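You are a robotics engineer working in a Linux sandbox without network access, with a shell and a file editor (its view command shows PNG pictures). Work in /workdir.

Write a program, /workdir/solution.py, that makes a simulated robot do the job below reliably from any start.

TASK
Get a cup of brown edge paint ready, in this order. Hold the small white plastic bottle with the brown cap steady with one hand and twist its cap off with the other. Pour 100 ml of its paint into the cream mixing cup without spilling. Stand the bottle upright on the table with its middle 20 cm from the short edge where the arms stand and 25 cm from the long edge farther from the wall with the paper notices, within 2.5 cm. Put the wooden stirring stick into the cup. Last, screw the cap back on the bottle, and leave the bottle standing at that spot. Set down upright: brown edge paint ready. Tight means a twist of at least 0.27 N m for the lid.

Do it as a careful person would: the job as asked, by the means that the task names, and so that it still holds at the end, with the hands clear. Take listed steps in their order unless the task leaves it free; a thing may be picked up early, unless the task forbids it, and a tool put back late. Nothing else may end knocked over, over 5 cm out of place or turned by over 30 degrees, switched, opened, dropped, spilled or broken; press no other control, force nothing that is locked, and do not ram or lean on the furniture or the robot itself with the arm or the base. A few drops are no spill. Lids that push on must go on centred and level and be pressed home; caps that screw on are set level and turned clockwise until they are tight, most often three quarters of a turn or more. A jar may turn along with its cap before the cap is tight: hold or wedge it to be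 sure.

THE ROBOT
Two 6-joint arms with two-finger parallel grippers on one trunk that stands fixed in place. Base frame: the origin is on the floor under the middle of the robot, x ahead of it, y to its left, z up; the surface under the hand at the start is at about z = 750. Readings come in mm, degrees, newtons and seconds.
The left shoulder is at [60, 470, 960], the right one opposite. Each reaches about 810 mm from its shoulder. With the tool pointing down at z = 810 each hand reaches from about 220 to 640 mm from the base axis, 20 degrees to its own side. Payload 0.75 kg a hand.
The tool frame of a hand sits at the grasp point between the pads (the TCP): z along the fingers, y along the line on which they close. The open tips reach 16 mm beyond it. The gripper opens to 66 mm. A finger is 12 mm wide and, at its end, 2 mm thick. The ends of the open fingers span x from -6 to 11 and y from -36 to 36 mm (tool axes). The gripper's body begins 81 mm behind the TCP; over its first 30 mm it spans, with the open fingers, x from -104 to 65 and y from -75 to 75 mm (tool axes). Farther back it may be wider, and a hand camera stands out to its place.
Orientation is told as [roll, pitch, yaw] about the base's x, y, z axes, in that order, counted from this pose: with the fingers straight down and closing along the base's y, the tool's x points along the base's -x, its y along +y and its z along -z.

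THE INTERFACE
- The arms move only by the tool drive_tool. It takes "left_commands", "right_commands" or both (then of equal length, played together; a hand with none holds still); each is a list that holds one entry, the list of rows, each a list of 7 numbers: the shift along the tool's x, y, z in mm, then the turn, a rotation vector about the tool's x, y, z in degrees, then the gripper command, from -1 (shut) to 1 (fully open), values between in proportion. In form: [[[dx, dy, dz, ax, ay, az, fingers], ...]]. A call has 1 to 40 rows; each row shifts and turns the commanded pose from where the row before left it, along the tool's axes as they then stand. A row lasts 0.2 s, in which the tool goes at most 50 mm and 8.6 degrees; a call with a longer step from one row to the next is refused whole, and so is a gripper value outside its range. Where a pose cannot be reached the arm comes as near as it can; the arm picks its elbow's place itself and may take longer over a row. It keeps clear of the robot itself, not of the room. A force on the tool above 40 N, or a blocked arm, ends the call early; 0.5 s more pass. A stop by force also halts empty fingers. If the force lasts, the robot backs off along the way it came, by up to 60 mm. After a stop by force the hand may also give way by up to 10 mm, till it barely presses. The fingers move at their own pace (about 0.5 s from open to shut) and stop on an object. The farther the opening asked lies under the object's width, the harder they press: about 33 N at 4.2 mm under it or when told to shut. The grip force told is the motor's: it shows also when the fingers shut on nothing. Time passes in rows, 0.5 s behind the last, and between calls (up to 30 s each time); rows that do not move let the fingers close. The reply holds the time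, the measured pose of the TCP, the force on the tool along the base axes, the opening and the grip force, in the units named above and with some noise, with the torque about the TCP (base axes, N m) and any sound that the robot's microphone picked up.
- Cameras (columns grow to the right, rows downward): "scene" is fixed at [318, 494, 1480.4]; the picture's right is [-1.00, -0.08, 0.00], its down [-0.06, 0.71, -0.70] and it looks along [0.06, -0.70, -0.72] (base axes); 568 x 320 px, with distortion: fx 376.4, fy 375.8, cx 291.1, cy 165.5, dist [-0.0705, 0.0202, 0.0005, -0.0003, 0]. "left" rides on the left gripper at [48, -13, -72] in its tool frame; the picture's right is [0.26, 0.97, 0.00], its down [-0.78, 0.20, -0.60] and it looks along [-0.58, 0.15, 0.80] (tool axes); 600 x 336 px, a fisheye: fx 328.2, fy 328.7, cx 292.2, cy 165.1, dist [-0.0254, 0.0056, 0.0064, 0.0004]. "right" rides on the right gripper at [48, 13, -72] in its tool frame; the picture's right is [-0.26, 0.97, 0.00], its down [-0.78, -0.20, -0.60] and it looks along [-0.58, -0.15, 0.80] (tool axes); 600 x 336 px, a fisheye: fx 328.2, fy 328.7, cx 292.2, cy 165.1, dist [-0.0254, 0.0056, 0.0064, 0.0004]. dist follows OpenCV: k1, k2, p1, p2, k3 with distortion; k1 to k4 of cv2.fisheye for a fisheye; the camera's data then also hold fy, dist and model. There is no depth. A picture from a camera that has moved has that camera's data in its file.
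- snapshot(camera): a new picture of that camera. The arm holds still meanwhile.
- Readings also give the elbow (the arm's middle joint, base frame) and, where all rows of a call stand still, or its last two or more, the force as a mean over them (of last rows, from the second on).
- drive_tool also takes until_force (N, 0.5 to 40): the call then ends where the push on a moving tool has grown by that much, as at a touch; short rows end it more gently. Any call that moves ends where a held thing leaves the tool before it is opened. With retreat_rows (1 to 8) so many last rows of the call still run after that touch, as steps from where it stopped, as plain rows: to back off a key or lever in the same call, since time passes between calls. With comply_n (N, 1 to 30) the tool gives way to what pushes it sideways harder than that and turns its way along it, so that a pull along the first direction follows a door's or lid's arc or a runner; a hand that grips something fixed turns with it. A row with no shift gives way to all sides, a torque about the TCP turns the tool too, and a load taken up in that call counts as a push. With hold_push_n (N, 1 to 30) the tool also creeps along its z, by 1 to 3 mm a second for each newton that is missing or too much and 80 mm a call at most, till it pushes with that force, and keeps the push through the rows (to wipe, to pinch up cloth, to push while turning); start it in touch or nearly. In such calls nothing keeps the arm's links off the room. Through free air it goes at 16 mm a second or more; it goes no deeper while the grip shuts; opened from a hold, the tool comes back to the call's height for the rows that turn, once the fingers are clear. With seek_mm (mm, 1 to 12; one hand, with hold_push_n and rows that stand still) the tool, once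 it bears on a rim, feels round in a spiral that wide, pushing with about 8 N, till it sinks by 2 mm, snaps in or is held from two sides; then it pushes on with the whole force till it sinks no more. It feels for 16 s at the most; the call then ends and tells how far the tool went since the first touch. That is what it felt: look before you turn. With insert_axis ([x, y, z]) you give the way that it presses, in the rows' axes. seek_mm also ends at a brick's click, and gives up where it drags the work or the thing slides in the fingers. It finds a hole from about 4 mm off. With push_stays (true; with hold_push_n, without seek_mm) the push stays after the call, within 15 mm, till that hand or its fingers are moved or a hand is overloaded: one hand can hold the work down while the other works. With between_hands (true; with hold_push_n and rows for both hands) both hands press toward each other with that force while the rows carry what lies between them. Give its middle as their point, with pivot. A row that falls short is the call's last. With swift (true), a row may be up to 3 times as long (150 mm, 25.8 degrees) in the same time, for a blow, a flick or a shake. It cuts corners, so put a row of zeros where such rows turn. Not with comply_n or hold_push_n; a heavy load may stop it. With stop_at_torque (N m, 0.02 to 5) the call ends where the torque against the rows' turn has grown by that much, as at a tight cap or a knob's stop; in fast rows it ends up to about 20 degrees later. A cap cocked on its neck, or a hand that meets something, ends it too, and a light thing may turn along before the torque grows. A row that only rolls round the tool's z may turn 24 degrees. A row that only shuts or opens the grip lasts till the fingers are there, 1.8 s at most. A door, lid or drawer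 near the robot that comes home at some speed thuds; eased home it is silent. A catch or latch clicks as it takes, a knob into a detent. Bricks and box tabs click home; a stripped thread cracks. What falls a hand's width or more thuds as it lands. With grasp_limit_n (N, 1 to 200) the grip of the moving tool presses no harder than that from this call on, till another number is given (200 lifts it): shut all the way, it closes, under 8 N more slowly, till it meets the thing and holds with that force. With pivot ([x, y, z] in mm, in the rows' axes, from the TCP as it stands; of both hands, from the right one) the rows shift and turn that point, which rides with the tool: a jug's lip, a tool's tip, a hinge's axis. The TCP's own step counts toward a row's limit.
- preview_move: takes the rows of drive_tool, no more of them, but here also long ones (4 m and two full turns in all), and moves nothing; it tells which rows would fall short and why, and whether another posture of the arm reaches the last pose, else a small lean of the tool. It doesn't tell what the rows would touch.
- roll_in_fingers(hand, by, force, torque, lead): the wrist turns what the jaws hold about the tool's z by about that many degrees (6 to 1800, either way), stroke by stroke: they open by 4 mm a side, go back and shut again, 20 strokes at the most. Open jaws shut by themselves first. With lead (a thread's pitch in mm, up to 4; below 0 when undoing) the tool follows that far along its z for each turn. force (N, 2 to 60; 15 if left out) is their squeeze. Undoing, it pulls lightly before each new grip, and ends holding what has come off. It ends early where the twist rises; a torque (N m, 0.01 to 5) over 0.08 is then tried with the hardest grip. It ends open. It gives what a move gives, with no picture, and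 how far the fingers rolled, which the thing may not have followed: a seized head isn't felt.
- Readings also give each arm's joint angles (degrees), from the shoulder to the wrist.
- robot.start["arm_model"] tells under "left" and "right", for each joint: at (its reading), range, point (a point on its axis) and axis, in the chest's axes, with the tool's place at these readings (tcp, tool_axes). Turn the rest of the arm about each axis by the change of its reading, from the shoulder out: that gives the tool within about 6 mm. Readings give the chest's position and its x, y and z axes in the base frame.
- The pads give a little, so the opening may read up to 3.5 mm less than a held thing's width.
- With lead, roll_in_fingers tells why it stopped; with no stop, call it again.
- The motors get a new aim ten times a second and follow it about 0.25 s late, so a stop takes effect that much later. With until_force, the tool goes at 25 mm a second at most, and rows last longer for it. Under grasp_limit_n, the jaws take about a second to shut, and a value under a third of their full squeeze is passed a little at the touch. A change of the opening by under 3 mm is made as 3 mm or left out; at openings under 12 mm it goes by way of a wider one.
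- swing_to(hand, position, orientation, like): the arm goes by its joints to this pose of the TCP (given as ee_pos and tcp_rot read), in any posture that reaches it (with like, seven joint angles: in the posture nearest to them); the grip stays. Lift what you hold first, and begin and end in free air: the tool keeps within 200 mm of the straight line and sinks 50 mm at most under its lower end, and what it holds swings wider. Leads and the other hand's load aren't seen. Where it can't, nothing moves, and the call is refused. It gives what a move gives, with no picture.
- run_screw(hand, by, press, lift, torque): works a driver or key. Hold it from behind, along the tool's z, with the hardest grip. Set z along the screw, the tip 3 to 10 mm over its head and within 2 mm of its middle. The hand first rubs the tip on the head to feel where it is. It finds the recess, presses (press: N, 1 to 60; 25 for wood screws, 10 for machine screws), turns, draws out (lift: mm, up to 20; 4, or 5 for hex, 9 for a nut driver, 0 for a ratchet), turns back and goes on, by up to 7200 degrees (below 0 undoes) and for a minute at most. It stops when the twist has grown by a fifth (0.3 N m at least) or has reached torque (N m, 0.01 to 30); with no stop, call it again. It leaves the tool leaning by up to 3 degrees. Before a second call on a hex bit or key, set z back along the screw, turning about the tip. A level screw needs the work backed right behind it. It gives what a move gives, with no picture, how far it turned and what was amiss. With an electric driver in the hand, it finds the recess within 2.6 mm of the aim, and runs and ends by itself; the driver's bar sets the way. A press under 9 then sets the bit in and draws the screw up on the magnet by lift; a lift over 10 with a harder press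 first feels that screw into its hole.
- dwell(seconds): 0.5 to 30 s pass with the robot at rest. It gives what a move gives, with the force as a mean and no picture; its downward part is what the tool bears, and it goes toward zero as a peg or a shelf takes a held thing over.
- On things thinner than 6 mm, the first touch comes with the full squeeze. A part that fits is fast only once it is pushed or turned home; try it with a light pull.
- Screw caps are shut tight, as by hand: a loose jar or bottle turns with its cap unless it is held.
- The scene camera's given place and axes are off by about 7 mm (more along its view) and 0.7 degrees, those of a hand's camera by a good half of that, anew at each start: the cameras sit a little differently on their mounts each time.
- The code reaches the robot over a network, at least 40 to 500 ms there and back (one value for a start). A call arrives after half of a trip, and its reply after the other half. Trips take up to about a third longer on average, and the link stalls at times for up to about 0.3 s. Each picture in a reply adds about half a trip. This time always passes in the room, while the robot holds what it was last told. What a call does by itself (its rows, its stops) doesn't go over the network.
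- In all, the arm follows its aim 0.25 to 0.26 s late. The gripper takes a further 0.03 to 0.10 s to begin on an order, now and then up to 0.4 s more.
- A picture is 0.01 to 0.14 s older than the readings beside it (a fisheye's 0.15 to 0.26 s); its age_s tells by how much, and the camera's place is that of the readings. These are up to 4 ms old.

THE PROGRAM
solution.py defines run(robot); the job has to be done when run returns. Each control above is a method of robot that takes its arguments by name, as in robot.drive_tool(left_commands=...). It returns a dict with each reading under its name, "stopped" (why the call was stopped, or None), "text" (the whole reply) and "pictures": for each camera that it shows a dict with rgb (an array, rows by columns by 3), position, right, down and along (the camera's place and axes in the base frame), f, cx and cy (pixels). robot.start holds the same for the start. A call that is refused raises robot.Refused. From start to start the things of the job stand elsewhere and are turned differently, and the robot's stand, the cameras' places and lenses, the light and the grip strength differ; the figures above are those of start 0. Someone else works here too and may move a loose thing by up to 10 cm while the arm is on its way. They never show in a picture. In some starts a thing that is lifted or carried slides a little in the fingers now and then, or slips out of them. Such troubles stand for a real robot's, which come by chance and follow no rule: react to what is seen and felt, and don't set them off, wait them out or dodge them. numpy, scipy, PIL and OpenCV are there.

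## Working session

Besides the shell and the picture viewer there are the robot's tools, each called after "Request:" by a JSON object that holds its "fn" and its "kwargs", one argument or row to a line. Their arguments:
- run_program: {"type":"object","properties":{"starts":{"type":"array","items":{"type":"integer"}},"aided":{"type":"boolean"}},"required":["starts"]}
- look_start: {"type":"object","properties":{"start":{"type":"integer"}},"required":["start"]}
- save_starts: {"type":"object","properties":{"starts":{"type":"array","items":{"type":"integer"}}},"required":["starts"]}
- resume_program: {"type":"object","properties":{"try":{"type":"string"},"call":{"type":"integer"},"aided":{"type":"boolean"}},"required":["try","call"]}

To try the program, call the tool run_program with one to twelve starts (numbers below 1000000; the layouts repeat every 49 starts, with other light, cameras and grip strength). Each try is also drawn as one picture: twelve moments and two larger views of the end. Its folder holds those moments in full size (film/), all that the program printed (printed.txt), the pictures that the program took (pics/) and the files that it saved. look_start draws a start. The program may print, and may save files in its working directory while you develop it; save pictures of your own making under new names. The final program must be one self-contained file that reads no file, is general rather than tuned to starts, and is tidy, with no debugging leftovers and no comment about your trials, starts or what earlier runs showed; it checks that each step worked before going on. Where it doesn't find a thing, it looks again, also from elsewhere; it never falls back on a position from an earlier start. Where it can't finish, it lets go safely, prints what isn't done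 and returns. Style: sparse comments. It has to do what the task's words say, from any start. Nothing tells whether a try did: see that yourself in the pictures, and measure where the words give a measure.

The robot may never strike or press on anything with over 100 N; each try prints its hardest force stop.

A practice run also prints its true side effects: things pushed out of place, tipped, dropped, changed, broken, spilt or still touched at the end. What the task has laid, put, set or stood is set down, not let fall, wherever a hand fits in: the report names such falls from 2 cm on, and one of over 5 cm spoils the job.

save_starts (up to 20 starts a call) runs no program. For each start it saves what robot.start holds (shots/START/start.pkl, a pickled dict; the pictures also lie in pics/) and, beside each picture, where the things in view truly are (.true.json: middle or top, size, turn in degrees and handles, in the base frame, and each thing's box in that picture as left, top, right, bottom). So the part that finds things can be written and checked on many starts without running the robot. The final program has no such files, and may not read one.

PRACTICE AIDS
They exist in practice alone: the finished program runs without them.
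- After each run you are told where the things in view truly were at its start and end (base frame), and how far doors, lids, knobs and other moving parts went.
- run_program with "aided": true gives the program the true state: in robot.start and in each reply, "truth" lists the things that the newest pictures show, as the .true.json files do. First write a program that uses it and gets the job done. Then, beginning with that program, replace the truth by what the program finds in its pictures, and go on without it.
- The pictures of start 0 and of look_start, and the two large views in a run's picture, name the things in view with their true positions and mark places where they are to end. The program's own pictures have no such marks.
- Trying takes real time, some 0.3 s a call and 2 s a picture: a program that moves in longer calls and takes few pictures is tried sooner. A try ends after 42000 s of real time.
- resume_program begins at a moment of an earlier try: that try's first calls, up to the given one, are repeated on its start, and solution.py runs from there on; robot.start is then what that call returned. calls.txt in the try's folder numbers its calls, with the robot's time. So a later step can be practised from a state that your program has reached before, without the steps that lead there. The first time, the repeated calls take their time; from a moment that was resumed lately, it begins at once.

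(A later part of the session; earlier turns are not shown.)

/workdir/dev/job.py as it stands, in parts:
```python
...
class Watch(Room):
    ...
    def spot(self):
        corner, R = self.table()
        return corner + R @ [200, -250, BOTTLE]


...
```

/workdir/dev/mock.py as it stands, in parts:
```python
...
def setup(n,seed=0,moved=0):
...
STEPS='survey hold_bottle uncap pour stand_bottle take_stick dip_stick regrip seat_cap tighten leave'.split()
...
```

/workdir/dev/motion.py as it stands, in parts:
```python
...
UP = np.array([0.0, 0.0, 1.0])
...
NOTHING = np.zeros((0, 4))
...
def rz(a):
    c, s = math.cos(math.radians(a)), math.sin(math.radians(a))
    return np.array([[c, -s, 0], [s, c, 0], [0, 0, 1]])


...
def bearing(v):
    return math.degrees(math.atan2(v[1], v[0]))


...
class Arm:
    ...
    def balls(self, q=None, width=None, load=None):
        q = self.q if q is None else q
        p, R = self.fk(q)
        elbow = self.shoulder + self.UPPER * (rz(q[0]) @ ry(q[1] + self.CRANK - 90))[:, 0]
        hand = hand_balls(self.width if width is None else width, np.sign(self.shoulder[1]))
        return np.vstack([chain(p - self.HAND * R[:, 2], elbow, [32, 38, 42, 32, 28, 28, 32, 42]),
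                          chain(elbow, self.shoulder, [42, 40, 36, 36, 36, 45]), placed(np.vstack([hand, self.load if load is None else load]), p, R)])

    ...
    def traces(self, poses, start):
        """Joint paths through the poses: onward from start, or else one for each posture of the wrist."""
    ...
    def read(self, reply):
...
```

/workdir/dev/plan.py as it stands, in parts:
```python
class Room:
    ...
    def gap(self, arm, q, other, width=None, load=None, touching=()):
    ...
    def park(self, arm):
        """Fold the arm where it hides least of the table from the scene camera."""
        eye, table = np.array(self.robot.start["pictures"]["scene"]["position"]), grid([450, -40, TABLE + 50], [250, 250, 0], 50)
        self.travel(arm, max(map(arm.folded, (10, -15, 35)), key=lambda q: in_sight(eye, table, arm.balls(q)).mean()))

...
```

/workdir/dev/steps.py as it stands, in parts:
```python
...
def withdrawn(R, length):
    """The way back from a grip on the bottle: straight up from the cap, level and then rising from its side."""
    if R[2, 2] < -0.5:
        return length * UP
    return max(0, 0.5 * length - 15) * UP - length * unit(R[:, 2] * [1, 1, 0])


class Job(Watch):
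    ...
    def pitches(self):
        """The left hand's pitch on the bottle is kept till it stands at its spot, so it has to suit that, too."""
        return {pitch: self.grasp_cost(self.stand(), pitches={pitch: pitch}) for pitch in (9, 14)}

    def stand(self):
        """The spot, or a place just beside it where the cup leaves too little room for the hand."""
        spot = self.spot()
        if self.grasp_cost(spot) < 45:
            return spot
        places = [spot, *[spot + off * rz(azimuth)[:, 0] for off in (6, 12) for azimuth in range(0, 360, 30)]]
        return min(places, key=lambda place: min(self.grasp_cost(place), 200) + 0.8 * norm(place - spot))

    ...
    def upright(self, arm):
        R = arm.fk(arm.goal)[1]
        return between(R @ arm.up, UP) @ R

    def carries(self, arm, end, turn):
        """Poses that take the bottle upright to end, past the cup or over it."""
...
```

```bash
cd /workdir/dev; cat vision.py shapes.py env.py ed.py notes.py build.sh
```

```text
class View:
    """A picture with its camera model and the distance of whatever hides part of it."""

    def __init__(self, picture, camera):
        self.camera, self.rgb = camera, picture["rgb"].astype(np.float32)
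        self.grey = np.log(self.rgb.mean(-1) + 20)
        self.size = np.array(self.rgb.shape[1::-1])
        u, _, vt = np.linalg.svd([picture["right"], picture["down"], picture["along"]])
        self.eye, self.R = np.array(picture["position"], float), u @ vt
        self.f, self.c = np.array([picture["f"], picture["fy"]]), np.array([picture["cx"], picture["cy"]])
        self.dist, self.fisheye = np.array(picture["dist"], float), picture["model"] == "fisheye"
        self.depth = np.full(self.rgb.shape[:2], 1e4, np.float32)

    def bend(self, t):
        k, s = self.dist, t * t
        if self.fisheye:
            return t * (1 + s * (k[0] + s * (k[1] + s * (k[2] + s * k[3]))))
        return t * (1 + s * (k[0] + s * (k[1] + s * k[4])))

    def project(self, P):
        q = (np.asarray(P, float) - self.eye) @ self.R.T
        r = np.maximum(np.hypot(q[..., 0], q[..., 1]), 1e-9)
        t = np.minimum(np.arctan2(r, q[..., 2]), 1.5 if self.fisheye else 0.95)
        return q[..., :2] * (self.bend(t if self.fisheye else np.tan(t)) / r)[..., None] * self.f + self.c

    def sample(self, uv, image=None, how=cv2.INTER_LINEAR):
        image = self.rgb if image is None else image
        flat = np.asarray(uv, np.float32).reshape(-1, 2)
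        places = np.resize(flat, (len(flat) // 1000 + 1, 1000, 2))
        out = cv2.remap(image, places, None, how, borderMode=cv2.BORDER_REPLICATE)
        return out.reshape(-1, *image.shape[2:])[:len(flat)].reshape(*np.shape(uv)[:-1], *image.shape[2:])

    def sees(self, P, uv=None):
        uv = self.project(P) if uv is None else uv
        free = self.sample(uv, self.depth, cv2.INTER_NEAREST) > np.linalg.norm(P - self.eye, axis=-1)
        return free & ((uv > 2) & (uv < self.size - 3)).all(-1)

    def hide_hull(self, P, distance=0.0):
        cover = np.zeros(self.depth.shape, np.uint8)
        cv2.fillConvexPoly(cover, cv2.convexHull(np.round(self.project(P)).astype(np.int32)), 1)
        self.depth[(cover > 0) & (self.depth > distance)] = distance

    def hide_balls(self, balls):
        turn = np.linspace(0, 2 * np.pi, 12, endpoint=False)[:, None]
        for ball in balls:
            ray = ball[:3] - self.eye
            if ray @ self.R[2] > ball[3]:
                a, b = across(unit(ray))
                self.hide_hull(ball[:3] + ball[3] * (np.cos(turn) * a + np.sin(turn) * b), np.linalg.norm(ray))

    def colour(self, P):
        """The median colour at those points that are in sight."""
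        seen = self.sees(P)
        return np.median(self.sample(self.project(P))[seen], 0) + 8 if seen.any() else np.full(3, np.nan)

    def grain(self, blur):
        """The direction of the edges, as cosine and sine of twice the gradient's angle."""
        r, g, b = np.moveaxis(np.log(cv2.GaussianBlur(self.rgb, (0, 0), blur) + 20), -1, 0)
        gy, gx = np.gradient(np.stack([(r + g + b) / 3, 1.5 * (r - b), r + b - 2 * g]), axis=(1, 2))
        xx, yy, xy = (gx * gx).sum(0), (gy * gy).sum(0), (gx * gy).sum(0)
        return (np.stack([xx - yy, 2 * xy], -1) / (xx + yy + (0.018 / blur) ** 2)[..., None]).astype(np.float32)


def across(axis):
    a = unit(np.cross(axis, [1.0, 0, 0] if abs(axis[0]) < 0.8 else [0, 1.0, 0]))
    return a, np.cross(axis, a)


def lean(axis, x):
    a, b = across(axis)
    return unit(axis + math.radians(x[0]) * a + math.radians(x[1]) * b)


def grid(centre, half, step):
    axes = [np.arange(-(h // s), h // s + 1) * s for h, s in zip(half, np.broadcast_to(step, 3))]
    return np.asarray(centre, float) + np.stack(np.meshgrid(*axes), -1).reshape(-1, 3)


# An outline is (points, tangents, points just inside, kinds); a kind tells what the edge looks like.
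DARK_IN, LIGHT_IN, ANY, LIGHT_LINE, DARK_LINE = range(5)


def join(*outlines):
    return tuple(np.concatenate(parts, -2) for parts in zip(*outlines))


def segment(a, b, inward, n, kind):
    P = np.linspace(a, b, n)
    return P, np.tile(unit(P[-1] - P[0]), (n, 1)), P + inward, np.full((n, 1), kind)


def contrast(profile, kinds):
    """How well each step of the colour profiles across an outline looks like its kind of edge."""
    profile = profile + 20
    grey = profile.mean(-1)
    level = grey.mean(1, keepdims=True)
    rise = (grey[:, 5:-1] - grey[:, 1:-5]) / level
    tint = profile / grey[..., None]
    tint = np.linalg.norm(tint[:, 5:-1] - tint[:, 1:-5], axis=-1)
    line = (grey[:, 3:-3] - (grey[:, 6:] + grey[:, :-6]) / 2) / level
    return 100 * np.choose(kinds, [rise, -rise, np.hypot(rise, 2.5 * tint), line, -line])


Fit = collections.namedtuple("Fit", "x met share spread")


def fit(view, outline, x, sigma, reaches, centre=None, floor=3.0):
    """Fit outline(x) to the picture's edges. Gives x, the points that met an edge, their share and the covariance of x."""
    x = np.array(x, float)
    centre, sigma = x.copy() if centre is None else np.array(centre, float), np.asarray(sigma, float)
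    for reach in reaches:
        P, T, inner, kinds = outline(x)
        uv = view.project(P)
        normal = unit(view.project(P + 0.1 * T) - uv)[:, ::-1] * [1, -1]
        normal *= np.where(((uv - view.project(inner)) * normal).sum(1) < 0, -1, 1)[:, None]
        steps = np.arange(-reach - 3, reach + 3.1, 0.5)
        strength = contrast(view.sample(uv[:, None] + normal[:, None] * steps[:, None]), kinds)
        steps = steps[3:-3]
        k = 3 + np.argmax((strength * np.exp(-0.5 * (steps / reach) ** 2))[:, 3:-3], 1)
        i = np.arange(len(k))
        for _ in range(2):
            k = k + (strength[i, k + 1] > strength[i, k]) - (strength[i, k - 1] > strength[i, k]).astype(int)
        a, b, c = strength[i, k - 1], strength[i, k], strength[i, k + 1]
        found = steps[k] + 0.25 * np.clip((c - a) / np.maximum(2 * b - a - c, 1e-6), -1, 1)
        seen = view.sees(P, uv) & view.sees(P, uv + normal * found[:, None])
        valid = seen & (b > floor)
        J = np.stack([((view.project(outline(x + 0.02 * e)[0]) - uv) * normal).sum(1) / 0.02 for e in np.eye(len(x))], 1)
        step = np.zeros(len(x))
        for spread in np.geomspace(max(reach / 2, 0.7), max(reach / 6, 0.6), 6):
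            w = 4 * valid * np.clip(b / (3 * floor), 0, 1) / (1 + ((found - J @ step) / spread) ** 2) ** 2
            step = np.linalg.solve(J.T * w @ J + np.diag(sigma**-2.0), J.T * w @ found + (centre - x) / sigma**2)
        x += step
    met = valid & (np.abs(found - J @ step) < 1.0)
    return Fit(x, met, met.sum() / (0.7 * seen.sum() + 0.3 * len(seen)), np.linalg.inv(J.T * (w / 9) @ J + np.diag(0.01 / sigma**2)))


def search(view, outline, places, step, count):
    """The few places, well apart, at which the outline runs most nearly along the picture's edges."""
    uv = view.project(places)
    places = places[((uv > -60) & (uv < view.size + 60)).all(1)]
    if not len(places):
        return []
    pixels = step * view.f[0] / np.median(np.linalg.norm(places - view.eye, axis=1))
    grain, scores = view.grain(max(0.8, pixels / 2.5)), []
    for i in range(0, len(places), 2000):
        P, T = outline(places[i:i + 2000])[:2]
        uv = view.project(P)
        u, v = np.moveaxis(unit(view.project(P + 0.3 * T) - uv), -1, 0)
        edges, seen = view.sample(uv, grain), view.sees(P, uv)
        agree = edges[..., 0] * (v * v - u * u) - edges[..., 1] * 2 * u * v
        scores.append((agree * seen).sum(1) / (0.5 * seen.sum(1) + 0.5 * seen.shape[1]))
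    scores, best = np.concatenate(scores), []
    while len(best) < count and scores.max() > 0.1:
        best.append(places[scores.argmax()])
        scores[np.linalg.norm(places - best[-1], axis=1) < 3.1 * step] = 0
    return best


class Lathe:
    """Outlines of a round thing as seen from eye; heights count along axis from origin, which may be many places."""

    def __init__(self, origin, axis, eye, sight=None):
        self.origin, self.axis = np.asarray(origin, float)[..., None, :], np.asarray(axis, float)
        self.high = (eye - self.origin) @ self.axis
        flat = eye - self.origin - self.high[..., None] * self.axis
        self.off = np.maximum(np.linalg.norm(flat, axis=-1), 1e-6)
        self.near = flat / self.off[..., None]
        self.side = np.cross(self.axis, self.near)
        self.sight = sight or (np.median(self.high), np.median(self.off))

    def spoke(self, angle):
        return np.cos(angle)[..., None] * self.near + np.sin(angle)[..., None] * self.side

    def limb(self, r, h, flare=0.0):
        return np.arccos(np.clip((r + flare * (self.high - h)) / self.off, -0.995, 0.995))

    def arc(self, r, h, first, last, n, kind=ANY):
        angle = first + (last - first) * (np.arange(n) + 0.5) / n
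        middle, spoke = self.origin + h * self.axis, self.spoke(angle)
        P = middle + r * spoke
        return P, self.spoke(angle + np.pi / 2), P - 0.05 * r * spoke, np.full((*P.shape[:-1], 1), kind)

    def near_arc(self, r, h, n, kind=ANY, share=1.0):
        return self.arc(r, h, -share * self.limb(r, h), share * self.limb(r, h), n, kind)

    def far_arc(self, r, h, n, kind=ANY):
        return self.arc(r, h, self.limb(r, h), 2 * np.pi - self.limb(r, h), n, kind)

    def walls(self, r0, h0, r1, h1, n, kind=ANY):
        flare = (r1 - r0) / (h1 - h0)
        spoke = self.spoke(self.limb(r0, h0, flare) * np.repeat([1, -1], n))
        t = np.tile((np.arange(n) + 0.5) / n, 2)[:, None]
        middle = self.origin + (h0 + t * (h1 - h0)) * self.axis
        P = middle + (r0 + t * (r1 - r0)) * spoke
        return P, self.axis + flare * spoke, middle, np.full((*P.shape[:-1], 1), kind)


# The bottle's heights count from its mouth, the cup's from its rim, the cap's from its middle.
TABLE, BOTTLE, CUP = 750.0, 148.0, 90.0
PLATFORM = np.array([[-200.0, -620, 767], [172, 620, 833]])
CAP_SEAT, CUP_FLOOR = -5.0, 2.5


def cap_outline(lathe, h=0.0):
    if lathe.sight[0] < h + 8:
        return join(lathe.walls(16.5, h - 7, 16.5, h + 5, 6), lathe.near_arc(16.0, h + 8, 14))
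    return join(lathe.far_arc(16.1, h + 7.8, 26), lathe.walls(16.5, h - 8, 16.5, h + 6, 4))


def ring_outline(lathe, fine):
    if not fine:
        return lathe.near_arc(15.8, -17.6, 16, DARK_LINE, 0.9)
    up = 1 if lathe.sight[0] > -17.6 else -1
    return join(lathe.near_arc(16.4, -17.6 - 0.6 * up, 24, DARK_IN), lathe.near_arc(14.0, -17.6 + 0.9 * up, 24, LIGHT_IN, 0.9))


def body_outline(lathe):
    parts = [lathe.walls(28, -146, 28, -47, 12), lathe.walls(27.4, -42, 15.4, -22, 5)]
    if lathe.sight[0] > 30 + lathe.sight[1]:
        parts[1] = lathe.arc(27.6, -44, lathe.limb(28, -44), lathe.limb(28, -44) + 0.7, 5)
        parts.append(lathe.arc(27.6, -44, -lathe.limb(28, -44), -lathe.limb(28, -44) - 0.7, 5))
    if lathe.sight[0] > -100:
        parts.append(lathe.near_arc(27.5, -148, 8))
    return join(*parts)


def bottle_outline(lathe, capped):
    high, off = lathe.sight
    close = math.hypot(high, off) < 170
    if capped:
        edge = lathe.near_arc(16.4, -18.2, 14, DARK_IN, 0.9)
        return join(cap_outline(lathe, CAP_SEAT), edge, body_outline(lathe))
    if high > 0.3 * off:
        neck = join(lathe.near_arc(13.0, 0, 16, DARK_IN), lathe.far_arc(13.7, 0, 12), lathe.walls(14, -15, 14, -1, 3))
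    else:
        neck = join(lathe.walls(14, -15, 14, -1, 5), lathe.near_arc(14, 0, 10))
    return join(ring_outline(lathe, close and abs(high) > 0.4 * off), neck, body_outline(lathe))


def cup_outline(lathe):
    return join(lathe.far_arc(35.0, 0, 30), lathe.near_arc(33.5, 0, 20, DARK_IN, 0.9),
                lathe.walls(28, -90, 35, 0, 10), lathe.near_arc(28, -90, 12))


def stick_outline(x, z=TABLE + 3.5):
    along, side = rz(x[2])[:, 0], rz(x[2])[:, 1]
    middle = np.array([x[0], x[1], z])
    return join(*[segment(middle + s * 7 * side - 66 * along, middle + s * 7 * side + 66 * along, -s * side, 16, ANY) for s in (1, -1)],
                *[segment(middle + s * 75 * along - 3 * side, middle + s * 75 * along + 3 * side, -s * along, 4, ANY) for s in (1, -1)])


def corner_points(x):
    """The table's corner, and a point on its long and on its short edge."""
    return np.array([x[0], x[1], TABLE]) + [0 * UP, 220 * rz(x[2])[:, 0], -220 * rz(x[3])[:, 1]]


def corner_outline(x):
    corner, *ends = corner_points(x)
    return join(*[segment(corner + (end - corner) / 22, end, unit(other - corner), 40, LIGHT_IN) for end, other in (ends, ends[::-1])])


FINGER_EDGES = (((6.5, 0.2, 16.4), (-0.4, 0.2, 16.5), 8), ((-2.5, 0.47, 13.9), (-19.84, 5.18, -35), 20),
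                ((8.77, 3.31, 14), (15.65, 17.78, -20), 20))
FINGER = np.array([(-2, 0, 17), (8, 0, 17), (9, 4, 17), (-21, 4.5, -35), (17, 19, -20), (22, 30, -50), (-30, 30, -55), (-30, 7, -55)])


def calibrate_mount(picture, p, R, width):
    """A hand camera's true place and axes in the tool frame, from the edges of the fingers."""
    view = View(picture, None)
    P, T, inner, kinds = join(*[segment(np.add(a, [0, width / 2, 0]) * [1, s, 1], np.add(b, [0, width / 2, 0]) * [1, s, 1], 0, n, DARK_IN)
                                for s in (1, -1) for a, b, n in FINGER_EDGES])
    inner = np.sign(P * [0, 1, 0]) * (width / 2 + 3) + [3, 0, 0]
    P, T, inner = P @ R.T + p, T @ R.T, inner @ R.T + p
    uv = view.project(P)
    normal = unit(view.project(P + 0.1 * T) - uv)[:, ::-1] * [1, -1]
    normal *= 2 * np.sign(((uv - view.project(inner)) * normal).sum(1))[:, None]
    grey = cv2.GaussianBlur(np.log(view.rgb.mean(-1) + 15), (0, 0), 1.2)
    shifts = grid(0, [15] * 3, 1.25)
    shifts = shifts[np.linalg.norm(shifts, axis=1) < 16]
    uv = view.project(P - shifts[:, None])
    best = np.clip(view.sample(uv + normal, grey) - view.sample(uv - normal, grey), -0.1, 0.4).mean(1).argmax()

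    def outline(x):
        return (P - view.eye - x[:3]) @ rot(x[3:]) + view.eye, T, (inner - view.eye - x[:3]) @ rot(x[3:]) + view.eye, kinds

    x = fit(view, outline, [*shifts[best], 0, 0, 0], [8, 8, 8, 0.5, 0.5, 0.5], (6, 4, 3, 3), np.zeros(6), 8.0).x
    return (view.eye + x[:3] - p) @ R, view.R @ rot(-x[3:]) @ R


Sighting = collections.namedtuple("Sighting", "place axis share spread")


def find_round(view, outline, places, step, axis, check):
    """Where a round thing's outline fits best, or None."""
    best = None
    sigma = [20, 20, np.ptp(places[:, 2]) / 2 + (4.0 if view.fisheye else 0.3), *[2.5 if view.fisheye else 0.5] * 2]
    for place in search(view, lambda P: outline(Lathe(P, axis, view.eye)), places, step, 5):
        pixels, sight = step * view.f[0] / norm(place - view.eye), Lathe(place, axis, view.eye).sight
        x, _, share, spread = fit(view, lambda x: outline(Lathe(x[:3], lean(axis, x[3:]), view.eye, sight)), [*place, 0, 0],
                                  sigma, (max(3, round(1.5 * pixels)), 3, 2, 2))
        if share > (best.share if best else 0.5) and check(Lathe(x[:3], lean(axis, x[3:]), view.eye)):
            best = Sighting(x[:3], lean(axis, x[3:]), share, spread)
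    return best


def is_brown(colour, white):
    r, g, b = colour / white
    return bool(g < 0.7 and r > 1.05 * g and r > 1.05 * b and g > 0.8 * b)


def find_bottle(view, places, step, capped, axis=UP):
    def check(lathe):
        white = view.colour(lathe.arc(23, -35, -1, 1, 9)[0])
        if capped:
            return any(is_brown(view.colour(lathe.arc(r, CAP_SEAT + h, -1, 1, 9)[0]), white) for r, h in ((16.5, 2), (10, 8)))
        return not view.colour(lathe.near_arc(15.8, -17.6, 9, share=0.7)[0]).mean() > 0.93 * white.mean()

    return find_round(view, lambda lathe: bottle_outline(lathe, capped), places, step, axis, check)


def find_cup(view, places, step):
    def check(lathe):
        wall = view.colour(lathe.far_arc(32, -10, 12)[0])
        return bool(wall.mean() > 0.3 * np.percentile(view.rgb, 95) and wall.max() < 1.6 * wall.min())

    return find_round(view, cup_outline, places, step, UP, check)


def plan_view(view, centre, half, step, z):
    """The picture laid flat at height z, with rows along y and columns along x, and which of it is in sight."""
    x, y = np.meshgrid(*[np.arange(c - half, c + half + 0.1, step) for c in centre[:2]])
    P = np.stack([x, y, np.full(x.shape, z)], -1)
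    return P, view.sample(view.project(P)), view.sees(P)


def find_stick(view, centre, half, allowed):
    """The stick's middle and heading, as x, y and degrees, or None."""
    P, rgb, seen = plan_view(view, centre, half, 2.0, TABLE + 3)
    allowed = allowed(P)
    seen &= allowed
    warm = np.log((rgb[..., 0] + 15) / (rgb[..., 2] + 15))
    ground = cv2.medianBlur(np.clip(128 + 100 * warm, 0, 255).astype(np.uint8), 25) / 100.0 - 1.28
    warm = (np.clip(warm - ground, 0, 0.3) * seen * (rgb[..., 1] > 0.55 * rgb[..., 0])).astype(np.float32)
    u, v = np.meshgrid(*[np.arange(-50, 51) * 2.0] * 2)
    candidates = []
    for heading in range(0, 180, 4):
        a, b = np.abs(np.tensordot(rz(heading)[:2, :2].T, [u, v], 1))
        core, around = (a < 74) & (b < 5.5), (a < 98) & (b < 20) & ((a > 79) | (b > 11))
        score = cv2.filter2D(warm, -1, (core / core.sum() - 1.5 * around / around.sum()).astype(np.float32)) * allowed
        candidates.append((score.max(), *P.reshape(-1, 3)[score.argmax(), :2], heading))
    score, *x = max(candidates)
    found = fit(view, stick_outline, x, [6, 6, 3], (5 if view.fisheye else 2, 3, 2))
    find_stick.share = score, found.share  #D
    return found.x if score > 0.05 and found.share > 0.4 else None


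def find_handle(view, rim):
    """The upper end of a stick that leans in the cup, or None."""
    warm, best = np.log((view.rgb[..., 0] + 15) / (view.rgb[..., 2] + 15)), (0.1, None)
    for azimuth, slew, foot in itertools.product(range(0, 360, 6), (-50, -25, 0, 25, 50), (24, 10)):
        low = rim - foot * rz(azimuth + slew)[:, 0] - (CUP - CUP_FLOOR) * UP
        along = unit(rim + 31 * rz(azimuth)[:, 0] - low)
        P = low + np.arange(85, 146, 5.0)[:, None] * along
        beside = 14 * unit(np.cross(along, view.eye - rim))
        middle, *sides = [view.sample(view.project(P + s * beside), warm) for s in (0, 1, -1)]
        score = (np.clip(middle - np.max(sides, 0), 0, 0.3) * view.sees(P)).mean()
        if score > best[0]:
            best = score, low + 150 * along
    find_handle.score = best[0]  #D
    return best[1]


def line_scores(view, P, outward, signed=True):
    """How sharp a step of brightness runs along each row of points P; a signed one is darker outward."""
    uv = view.project(P)
    normal = unit(np.gradient(uv, axis=-2))[..., ::-1] * [1, -1]
    pixels = ((view.project(P + outward) - uv) * normal).sum(-1, keepdims=True)
    normal *= np.sign(pixels) * np.maximum(1.2, 0.6 * np.abs(pixels))
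    a, b, c, d = [view.sample(uv + t * normal, view.grey) for t in (-3, -1, 1, 3)]
    beside = np.maximum(np.abs(a - b), np.abs(c - d))
    step = (b - c - beside / 2) / 0.3 if signed else (np.abs(b - c) - beside) / 0.08
    return (np.clip(step, 0, 1) * (view.sees(P, uv) & view.sees(P, uv + 2 * normal))).sum(-1)


def lines(x, y, z):
    return np.stack(np.broadcast_arrays(x, y, z), -1)


def hide_platform(view):
    """The platform's front runs beside the table's edge and must not be taken for it."""
    front = PLATFORM[1, 0]
    x, z = front + np.arange(-28, 29.0), PLATFORM[0 if view.eye[0] > front else 1, 2]
    score = line_scores(view, lines(x[:, None], np.arange(-600, 601, 8.0), z), [-1, 0, 0])
    peaks = (score > max(0.45 * score.max(), 8)) & (score >= np.roll(score, -1))
    front = x[peaks.argmax()] + 8 if peaks.any() and not view.fisheye else front + 5
    for y in np.arange(PLATFORM[0, 1], PLATFORM[1, 1], 40):
        view.hide_hull(np.array(list(itertools.product((60, front), (y, y + 42), PLATFORM[:, 2]))))


def find_corner(view, guess, reach, step, headings):
    """The table's heading, the corner of its near short and left long edge, and how well each of the two shows."""
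    offsets, run = np.arange(-reach, reach + 0.1, step)[:, None], np.arange(0, 400 if view.fisheye else 700, 8.0)
    best = []
    for heading in headings:
        R = rz(heading)
        # Seen toward the robot, the steel mirrors the dark platform, so that edge may be the darker side.
        short = line_scores(view, lines(offsets, -run, 0) @ R.T + guess, -step * R[:, 0], view.eye[0] < 400)
        long = line_scores(view, lines(run, offsets, 0) @ R.T + guess, step * R[:, 1])
        corner = guess + R @ [offsets[short.argmax(), 0], offsets[long.argmax(), 0], 0]
        best.append((heading, corner, np.array([short.max(), long.max()])))
    return max(best, key=lambda found: np.sqrt(found[2]).sum())


def cup_radius(level):
    return 26.5 + 7 * level / CUP


def millilitres(level):
    a, b = cup_radius(CUP_FLOOR), cup_radius(level)
    return math.pi * (level - CUP_FLOOR) * (a * a + a * b + b * b) / 3000


def paint_level(view, rim, axis):
    """The height above the table at which the cup's far wall meets the paint, or None where that is not in sight."""
    lathe, levels = Lathe(rim, axis, view.eye), np.arange(CUP_FLOOR, 70, 0.25)
    spokes = lathe.spoke(np.radians(np.arange(110, 251, 4.0)))
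    P = rim + (levels - CUP)[:, None, None] * axis + cup_radius(levels)[:, None, None] * spokes
    ray = view.eye - P
    through = P + ray * (((rim - P) @ axis) / (ray @ axis))[..., None] - rim
    seen = view.sees(P) & (np.linalg.norm(through, axis=-1) < 31.5)
    if seen[len(levels) // 2].sum() < 10:
        return None
    red = cv2.GaussianBlur(np.log((view.rgb[..., 0] + 20) / (view.rgb[..., 1] + 20)), (0, 0), 0.8)
    red -= np.median(view.sample(view.project(lathe.far_arc(33, -8, 30)[0]), red))
    above, below = [view.sample(view.project(P + s * axis), 3 * red - view.grey) for s in (1.8, -1.8)]
    painted = np.clip(view.sample(view.project(P - 5 * axis), red) / 0.12, 0, 1)
    score = (np.clip(below - above, 0, 0.9) * painted * seen).sum(1) / np.maximum(seen.sum(1), 12)
    paint_level.last = score.max(), seen[score.argmax()].sum()  #D
    if score.max() < 0.12:
        return CUP_FLOOR
    weight = np.maximum(score - 0.6 * score.max(), 0) * (np.abs(levels - levels[score.argmax()]) < 4)
    return float(weight @ levels / weight.sum())
import sys; sys.path.insert(0,'/workdir/dev')
exec(''.join(open(f'/workdir/dev/{n}.py').read() for n in PARTS))
import pickle,glob,os
from lib import start,draw,truth
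from mos import mos
np.set_printoptions(precision=2,suppress=True,linewidth=200)
def note(*a): pass
def pose(o,n):
    r=o[n+'_tcp_rot']; return np.array(o[n+'_ee_pos']),rz(r[2])@ry(r[1])@rx(r[0])@DOWN
def rundir(run): return glob.glob(f'/workdir/runs/{run}*')[0]
def loadlog(run):
    d=rundir(run); log=pickle.load(open(d+'/log.pkl','rb'))
    if isinstance(log,list): return dict(enumerate(log))
    for c in('scene','left','right'):
        fs=sorted(glob.glob(f'{d}/pics/*_{c}.png'),key=lambda f:int(os.path.basename(f).split('_')[0]))
        ps=[o['pictures'][c] for i,(n,k,o) in sorted(log.items()) if c in o['pictures']]
        for p,f in zip(ps[::-1],fs[::-1]): p['rgb']=cv2.imread(f)[:,:,::-1]
    return log
def views(run,first=None):
    log=loadlog(run); st=(loadlog(first) if first else log)[0][2]
    cal={n:calibrate_mount(st['pictures'][n],*pose(st,n),st[n+'_grip_width'])[:2] for n in('left','right')}; cal['scene']=((0,0,0),(0,0,0))
    out={}; last=st
    for i,(n,k,o) in sorted(log.items()):
        if 'left_ee_pos' in o: last=o
        for c in o['pictures'] if n=='snapshot' else ['scene'] if i==0 and not first else []:
            v=View(o['pictures'][c],*cal[c]); v.i=i; v.cam=c; v.last=last; v.truth={t['name']:t for t in o.get('truth',[])}; out[i]=v
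            if c!='scene':
                v.p,v.H=pose(last,c); v.w=last[c+'_grip_width']
                for sg in(1,-1): v.hide_hull(((FINGER+[0,v.w/2,0])*[1,sg,1])@v.H.T+v.p)
    return out
def zoom(v,pts,c=None,half=75,k=4,extra=None,txt=''):
    c=np.nanmean(pts,0) if c is None else c; x0=np.round(c-half).astype(int)
    im=cv2.warpAffine(v.rgb.astype(np.uint8)[:,:,::-1].copy(),np.array([[k,0,-(x0[0]-.5)*k-.5],[0,k,-(x0[1]-.5)*k-.5]],float),(int(2*half*k),)*2,flags=cv2.INTER_CUBIC)
    draw(im,pts-x0,k)
    if extra is not None: draw(im,extra-x0,k,(0,255,0))
    cv2.putText(im,txt,(4,16),0,.5,(255,0,0),2)
    return im
def full(v,red=None,green=None,k=1,txt=''):
    im=cv2.resize(v.rgb.astype(np.uint8)[:,:,::-1].copy(),None,fx=k,fy=k,interpolation=cv2.INTER_CUBIC)
    if red is not None and len(red): draw(im,v.project(red),k)
    if green is not None and len(green): draw(im,v.project(green),k,(0,255,0))
    cv2.putText(im,f'{v.i} {txt}',(4,16),0,.5,(255,0,0),2)
    return im
def sub(f,a,b,n=1):
    f=f if '/' in f else f'/workdir/dev/{f}.py'
    s=open(f).read(); assert a in s,(f,a); open(f,'w').write(s.replace(a,b) if n==0 else s.replace(a,b,n))
def cut(f,a,b,new=''):
    f=f'/workdir/dev/{f}.py'; s=open(f).read(); i=s.index(a); j=s.index(b,i) if b else len(s); open(f,'w').write(s[:i]+new+s[j:])
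import sys,glob,re
run=sys.argv[1]; a=sys.argv[2] if len(sys.argv)>2 else ''; b=sys.argv[3] if len(sys.argv)>3 else None
for d in sorted(glob.glob(f'/workdir/runs/{run}*')):
    on=not a; last={}; k=0; print('>>',d)
    for l in open(d+'/notes.txt'):
        l=l.rstrip()
        if '=====' in l:
            if a and l.endswith(a): on=True
            if b and l.endswith(b): on=False
        if not on or not l: continue
        if ' truth ' in l:
            out=[]
            for n,c,t in re.findall(r'(\w+)(\[.*?\])/(\d+)',l):
                v=eval(c)+[int(t)]
                if (n not in last or max(abs(x-y) for x,y in zip(v,last[n]))>1) and not(n=='bottle' and v[3]>25 and n in last and last[n][3]>25): out.append(f'{n}{c}/{t}'); last[n]=v
            if out: print('   T',' '.join(out))
            continue
        if re.search(r's (watch|pour) [0-9]',l):
            if ' pour ' in l: print('('+' '.join(l.split()[4:6])+')',end='')
            continue
        print(re.sub(r'\s+',' ',l).replace('np.float64','')[:230])
cd /workdir; cat dev/{motion,body,vision,shapes,plan,job,steps,finish,wrap}.py > solution.py
[ -n "$1" ] && sed -i "s/^RESUME=None/RESUME=('$1','$2','${3:-$2}')/" solution.py
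python -c "import ast;ast.parse(open('solution.py').read())"
```

```bash
cd /workdir/dev; cat > d1.py <<'E'
import sys
sys.argv=['x']
src=open('/workdir/dev/mock.py').read().split("if __name__")[0]; exec(src)
for n in (12,33):
    j=setup(n,1,0)
    for step in STEPS[:4]: getattr(j,step)()
    j.park(j.right); arm=j.left; place=j.stand()
    print(n,'spot',j.spot().round(),'place',place.round(),'cup',j.cup.round(),'pitch',np.degrees(np.arcsin(-j.upright(arm)[2,2])).round(1),'arm.mouth',arm.mouth.round(1), j.pitches())
    for turn in range(-100,101,4):
        R=rz(turn)@j.upright(arm)
        poses=[(place-R@arm.mouth+withdrawn(R,back),R) for back in(-4,45,85)]
        tr=list(arm.traces(poses,None))
        g=[[round(j.gap(arm,q,j.right.balls(),width=66,load=NOTHING,touching=('arm','bottle'))) for q in t] for t in tr]
        out=[]
        for cost,poses in j.carries(arm,place+15*UP,turn):
            t=next(arm.traces(poses,arm.goal),None)
            out.append(t and [round(j.gap(arm,q,j.right.balls(),touching=('table',))) for q in t])
        if tr: print(turn,round(bearing(R[:,2])-bearing(place-arm.shoulder)),g,out)
E
OMP_NUM_THREADS=1 python d1.py | cut -c1-220
```

```text
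12 spot [400. -90. 898.] place [400. -90. 898.] cup [399.   1. 840.] pitch 14.0 arm.mouth [-69.4   0.  -19.4] {9: 200, 14: 200}
-72 -50 [[-33, -28, -4], [-33, -28, -4]] [[23, 13, 1, -8, -8, -8, -8, -16, -34, -35, -33, -33, -33, -33], [50, 47, 46, 44, 43, 42, 42, 42, 42, 43, 44, 22, -13, -33]]
-68 -46 [[-38, -24, -4], [-38, -24, -4]] [[23, 12, -1, -8, -8, -8, -7, -25, -35, -35, -39, -39, -39], [50, 47, 45, 44, 43, 42, 42, 42, 43, 44, 22, -13, -39]]
-64 -42 [[-44, -18, -4], [-44, -18, -4]] [[23, 13, 0, -8, -8, -8, -8, -20, -35, -35, -39, -44, -45], [50, 47, 45, 44, 43, 42, 42, 42, 43, 44, 22, -13, -45]]
-60 -38 [[-45, -12, -3], [-45, -12, -3]] [[23, 12, -2, -8, -8, -8, -11, -31, -35, -39, -44, -48], [50, 47, 45, 43, 42, 42, 42, 43, 44, 22, -13, -48]]
-56 -34 [[-42, -8, 0], [-42, -8, 0]] [[23, 12, -1, -8, -8, -8, -7, -25, -35, -39, -44, -44], [50, 47, 45, 43, 42, 42, 42, 43, 44, 22, -13, -44]]
-52 -30 [[-37, -8, 2], [-37, -8, 2]] [[23, 11, -4, -8, -8, -8, -17, -35, -38, -38, -38], [50, 47, 44, 43, 42, 42, 43, 44, 22, -13, -38]]
-48 -26 [[-31, -8, 0], [-31, -8, 0]] [[23, 11, -3, -8, -8, -8, -12, -32, -32, -32, -32], [50, 47, 44, 43, 42, 42, 43, 44, 22, -13, -32]]
-44 -22 [[-25, -12, -3], [-25, -12, -3]] [[23, 9, -5, -8, -8, -7, -25, -25, -25, -25], [50, 46, 44, 42, 42, 43, 44, 22, -13, -25]]
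-40 -18 [[-24, -18, -4], [-24, -18, -4]] [[23, 10, -4, -8, -8, -8, -19, -19, -19, -19], [50, 46, 44, 42, 42, 43, 44, 22, -13, -19]]
-36 -14 [[-24, -24, -4], [-24, -24, -4]] [[23, 8, -7, -8, -8, -13, -13, -13, -14], [50, 46, 43, 42, 42, 44, 22, -12, -14]]
-32 -10 [[-24, -28, -4], [-24, -28, -4]] [[23, 9, -6, -8, -8, -7, -7, -10, -14], [50, 46, 43, 42, 42, 44, 23, -6, -14]]
-28 -6 [[-23, -28, -4]] [[23, 5, -8, -8, -7, -10, -11, -14], [50, 45, 42, 42, 44, 25, 0, -14]]
-24 -2 [[-25, -28, -4]] [[23, 6, -8, -8, -8, -12, -14, -14], [50, 45, 42, 42, 44, 27, 6, -14]]
-20 2 [[-29, -28, -4]] [[23, 1, -8, -8, -12, -16, -16], [50, 44, 42, 44, 27, 11, -16]]
-16 6 [[-29, -28, -3], [-29, -28, -3]] [[23, 2, -8, -8, -12, -16, -18], [50, 44, 42, 44, 27, 14, -18]]
-12 10 [[-29, -27, 0], [-29, -27, 0]] [[23, 4, -8, -8, -12, -16, -20], [50, 44, 42, 44, 27, 14, -20]]
-8 14 [[-29, -24, 0], [-29, -24, 0]] [[23, 5, -8, -8, -12, -16, -20], [50, 44, 42, 44, 27, 14, -20]]
-4 18 [[-29, -21, 2], [-29, -21, 2]] [[23, 6, -8, -8, -12, -16, -19], [50, 44, 42, 44, 27, 14, -19]]
0 22 [[-29, -15, 4], [-29, -15, 4]] [[23, 8, -6, -8, -12, -16, -18], [50, 44, 42, 44, 27, 14, -18]]
4 26 [[-24, -9, 8], [-24, -9, 8]] [[23, 9, -5, -8, -12, -15, -15], [50, 44, 42, 44, 27, 14, -15]]
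8 30 [[-20, -5, 13], [-20, -5, 13]] [[23, 10, -3, -8, -12, -13, -13], [50, 44, 42, 44, 27, 14, -13]]
12 34 [[-17, -1, 18], [-17, -1, 18]] [[23, 11, 0, -6, -9, -9, -9], [50, 44, 42, 44, 27, 15, -9]]
16 38 [[-14, 4, 24], [-14, 4, 24]] [[23, 12, 2, -4, -5, -6, -6], [50, 44, 42, 44, 27, 15, -6]]
20 42 [[-10, 8, 29], [-10, 8, 29]] [[23, 13, 5, 0, -1, -2, -2], [50, 44, 42, 44, 27, 17, -2]]
24 46 [[-6, 11, 33], [-6, 11, 33]] [[23, 16, 10, 6, 4, 3, 2, 2], [50, 45, 42, 42, 44, 27, 19, 2]]
28 50 [[-2, 15, 32], [-2, 15, 32]] [[23, 16, 11, 8, 8, 7, 7, 7], [50, 45, 42, 42, 44, 27, 21, 7]]
32 54 [[0, 19, 32], [0, 19, 32]] [[23, 18, 14, 11, 10, 11, 10, 10, 10], [50, 46, 43, 42, 42, 44, 27, 24, 10]]
33 spot [ 450. -140.  898.] place [ 450. -140.  898.] cup [445. -14. 840.] pitch 14.0 arm.mouth [-69.4   0.  -19.4] {9: 200, 14: 200}
-12 -28 [[-24, -30, -4], [-24, -30, -4]] [[23, 4, -8, -8, -5, -9, -9, -9, -9, -9], [50, 42, 39, 41, 48, 57, 57, 23, -8, -9]]
-8 -24 [[-24, -22, -8], [-24, -22, -8]] [[23, 4, -8, -8, -7, -4, -5, -5, -5, -9], [50, 42, 39, 41, 48, 58, 58, 24, -4, -9]]
-4 -20 [[-23, -16, -8], [-23, -16, -8]] [[23, 5, -8, -8, -7, 0, 0, 0, -4, -9], [50, 42, 39, 41, 48, 59, 59, 25, 1, -9]]
0 -16 [[-22, -22, -8], [-22, -22, -8]] [[23, 6, -8, -8, -8, -1, 5, 0, -4, -8], [50, 42, 39, 41, 48, 59, 60, 28, 6, -8]]
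4 -12 [[-18, -22, -8], [-18, -22, -8]] [[23, 6, -8, -8, -8, -1, 6, 2, -3, -7], [50, 42, 39, 41, 48, 59, 62, 31, 11, -7]]
8 -8 [[-15, -23, -8], [-15, -23, -8]] [[23, 7, -7, -8, -8, -1, 8, 4, 0, -4], [50, 42, 39, 41, 48, 59, 64, 34, 17, -4]]
12 -4 [[-16, -25, -8]] [[23, 8, -7, -8, -8, -1, 7, 5, 3, -1], [50, 42, 39, 41, 48, 59, 67, 39, 23, -1]]
16 0 [[-16, -25, -8]] [[23, 8, -6, -8, -8, -1, 6, 4, 2, -1], [50, 42, 39, 41, 48, 59, 70, 43, 24, -1]]
20 4 [[-16, -23, -8]] [[23, 8, -5, -8, -8, -1, 5, 3, 1, -1], [50, 42, 39, 41, 48, 59, 73, 48, 24, -1]]
24 8 [[-16, -20, -4], [-16, -20, -4]] [[23, 9, -4, -8, -8, -1, 6, 3, 2, -1], [50, 42, 39, 41, 48, 59, 73, 53, 24, -1]]
28 12 [[-16, -13, 1], [-16, -13, 1]] [[23, 9, -3, -8, -8, -1, 7, 4, 3, -1], [50, 42, 39, 41, 48, 59, 73, 56, 24, -1]]
32 16 [[-16, -6, 9], [-16, -6, 9]] [[23, 10, -2, -7, -7, 0, 8, 6, 3, -1], [50, 42, 39, 41, 48, 59, 73, 56, 25, -1]]
36 20 [[-14, 0, 17], [-14, 0, 17]] [[23, 10, 0, -7, -6, 1, 11, 8, 4, 0], [50, 42, 39, 41, 48, 59, 73, 56, 27, 0]]
40 24 [[-10, 7, 24], [-10, 7, 24]] [[23, 10, 1, -5, -5, 4, 14, 10, 6, 2], [50, 42, 39, 41, 48, 59, 73, 57, 29, 2]]
```

```bash
cd /workdir; bash dev/build.sh; grep -n "^RESUME" solution.py
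```

```text
1767:RESUME=None
```

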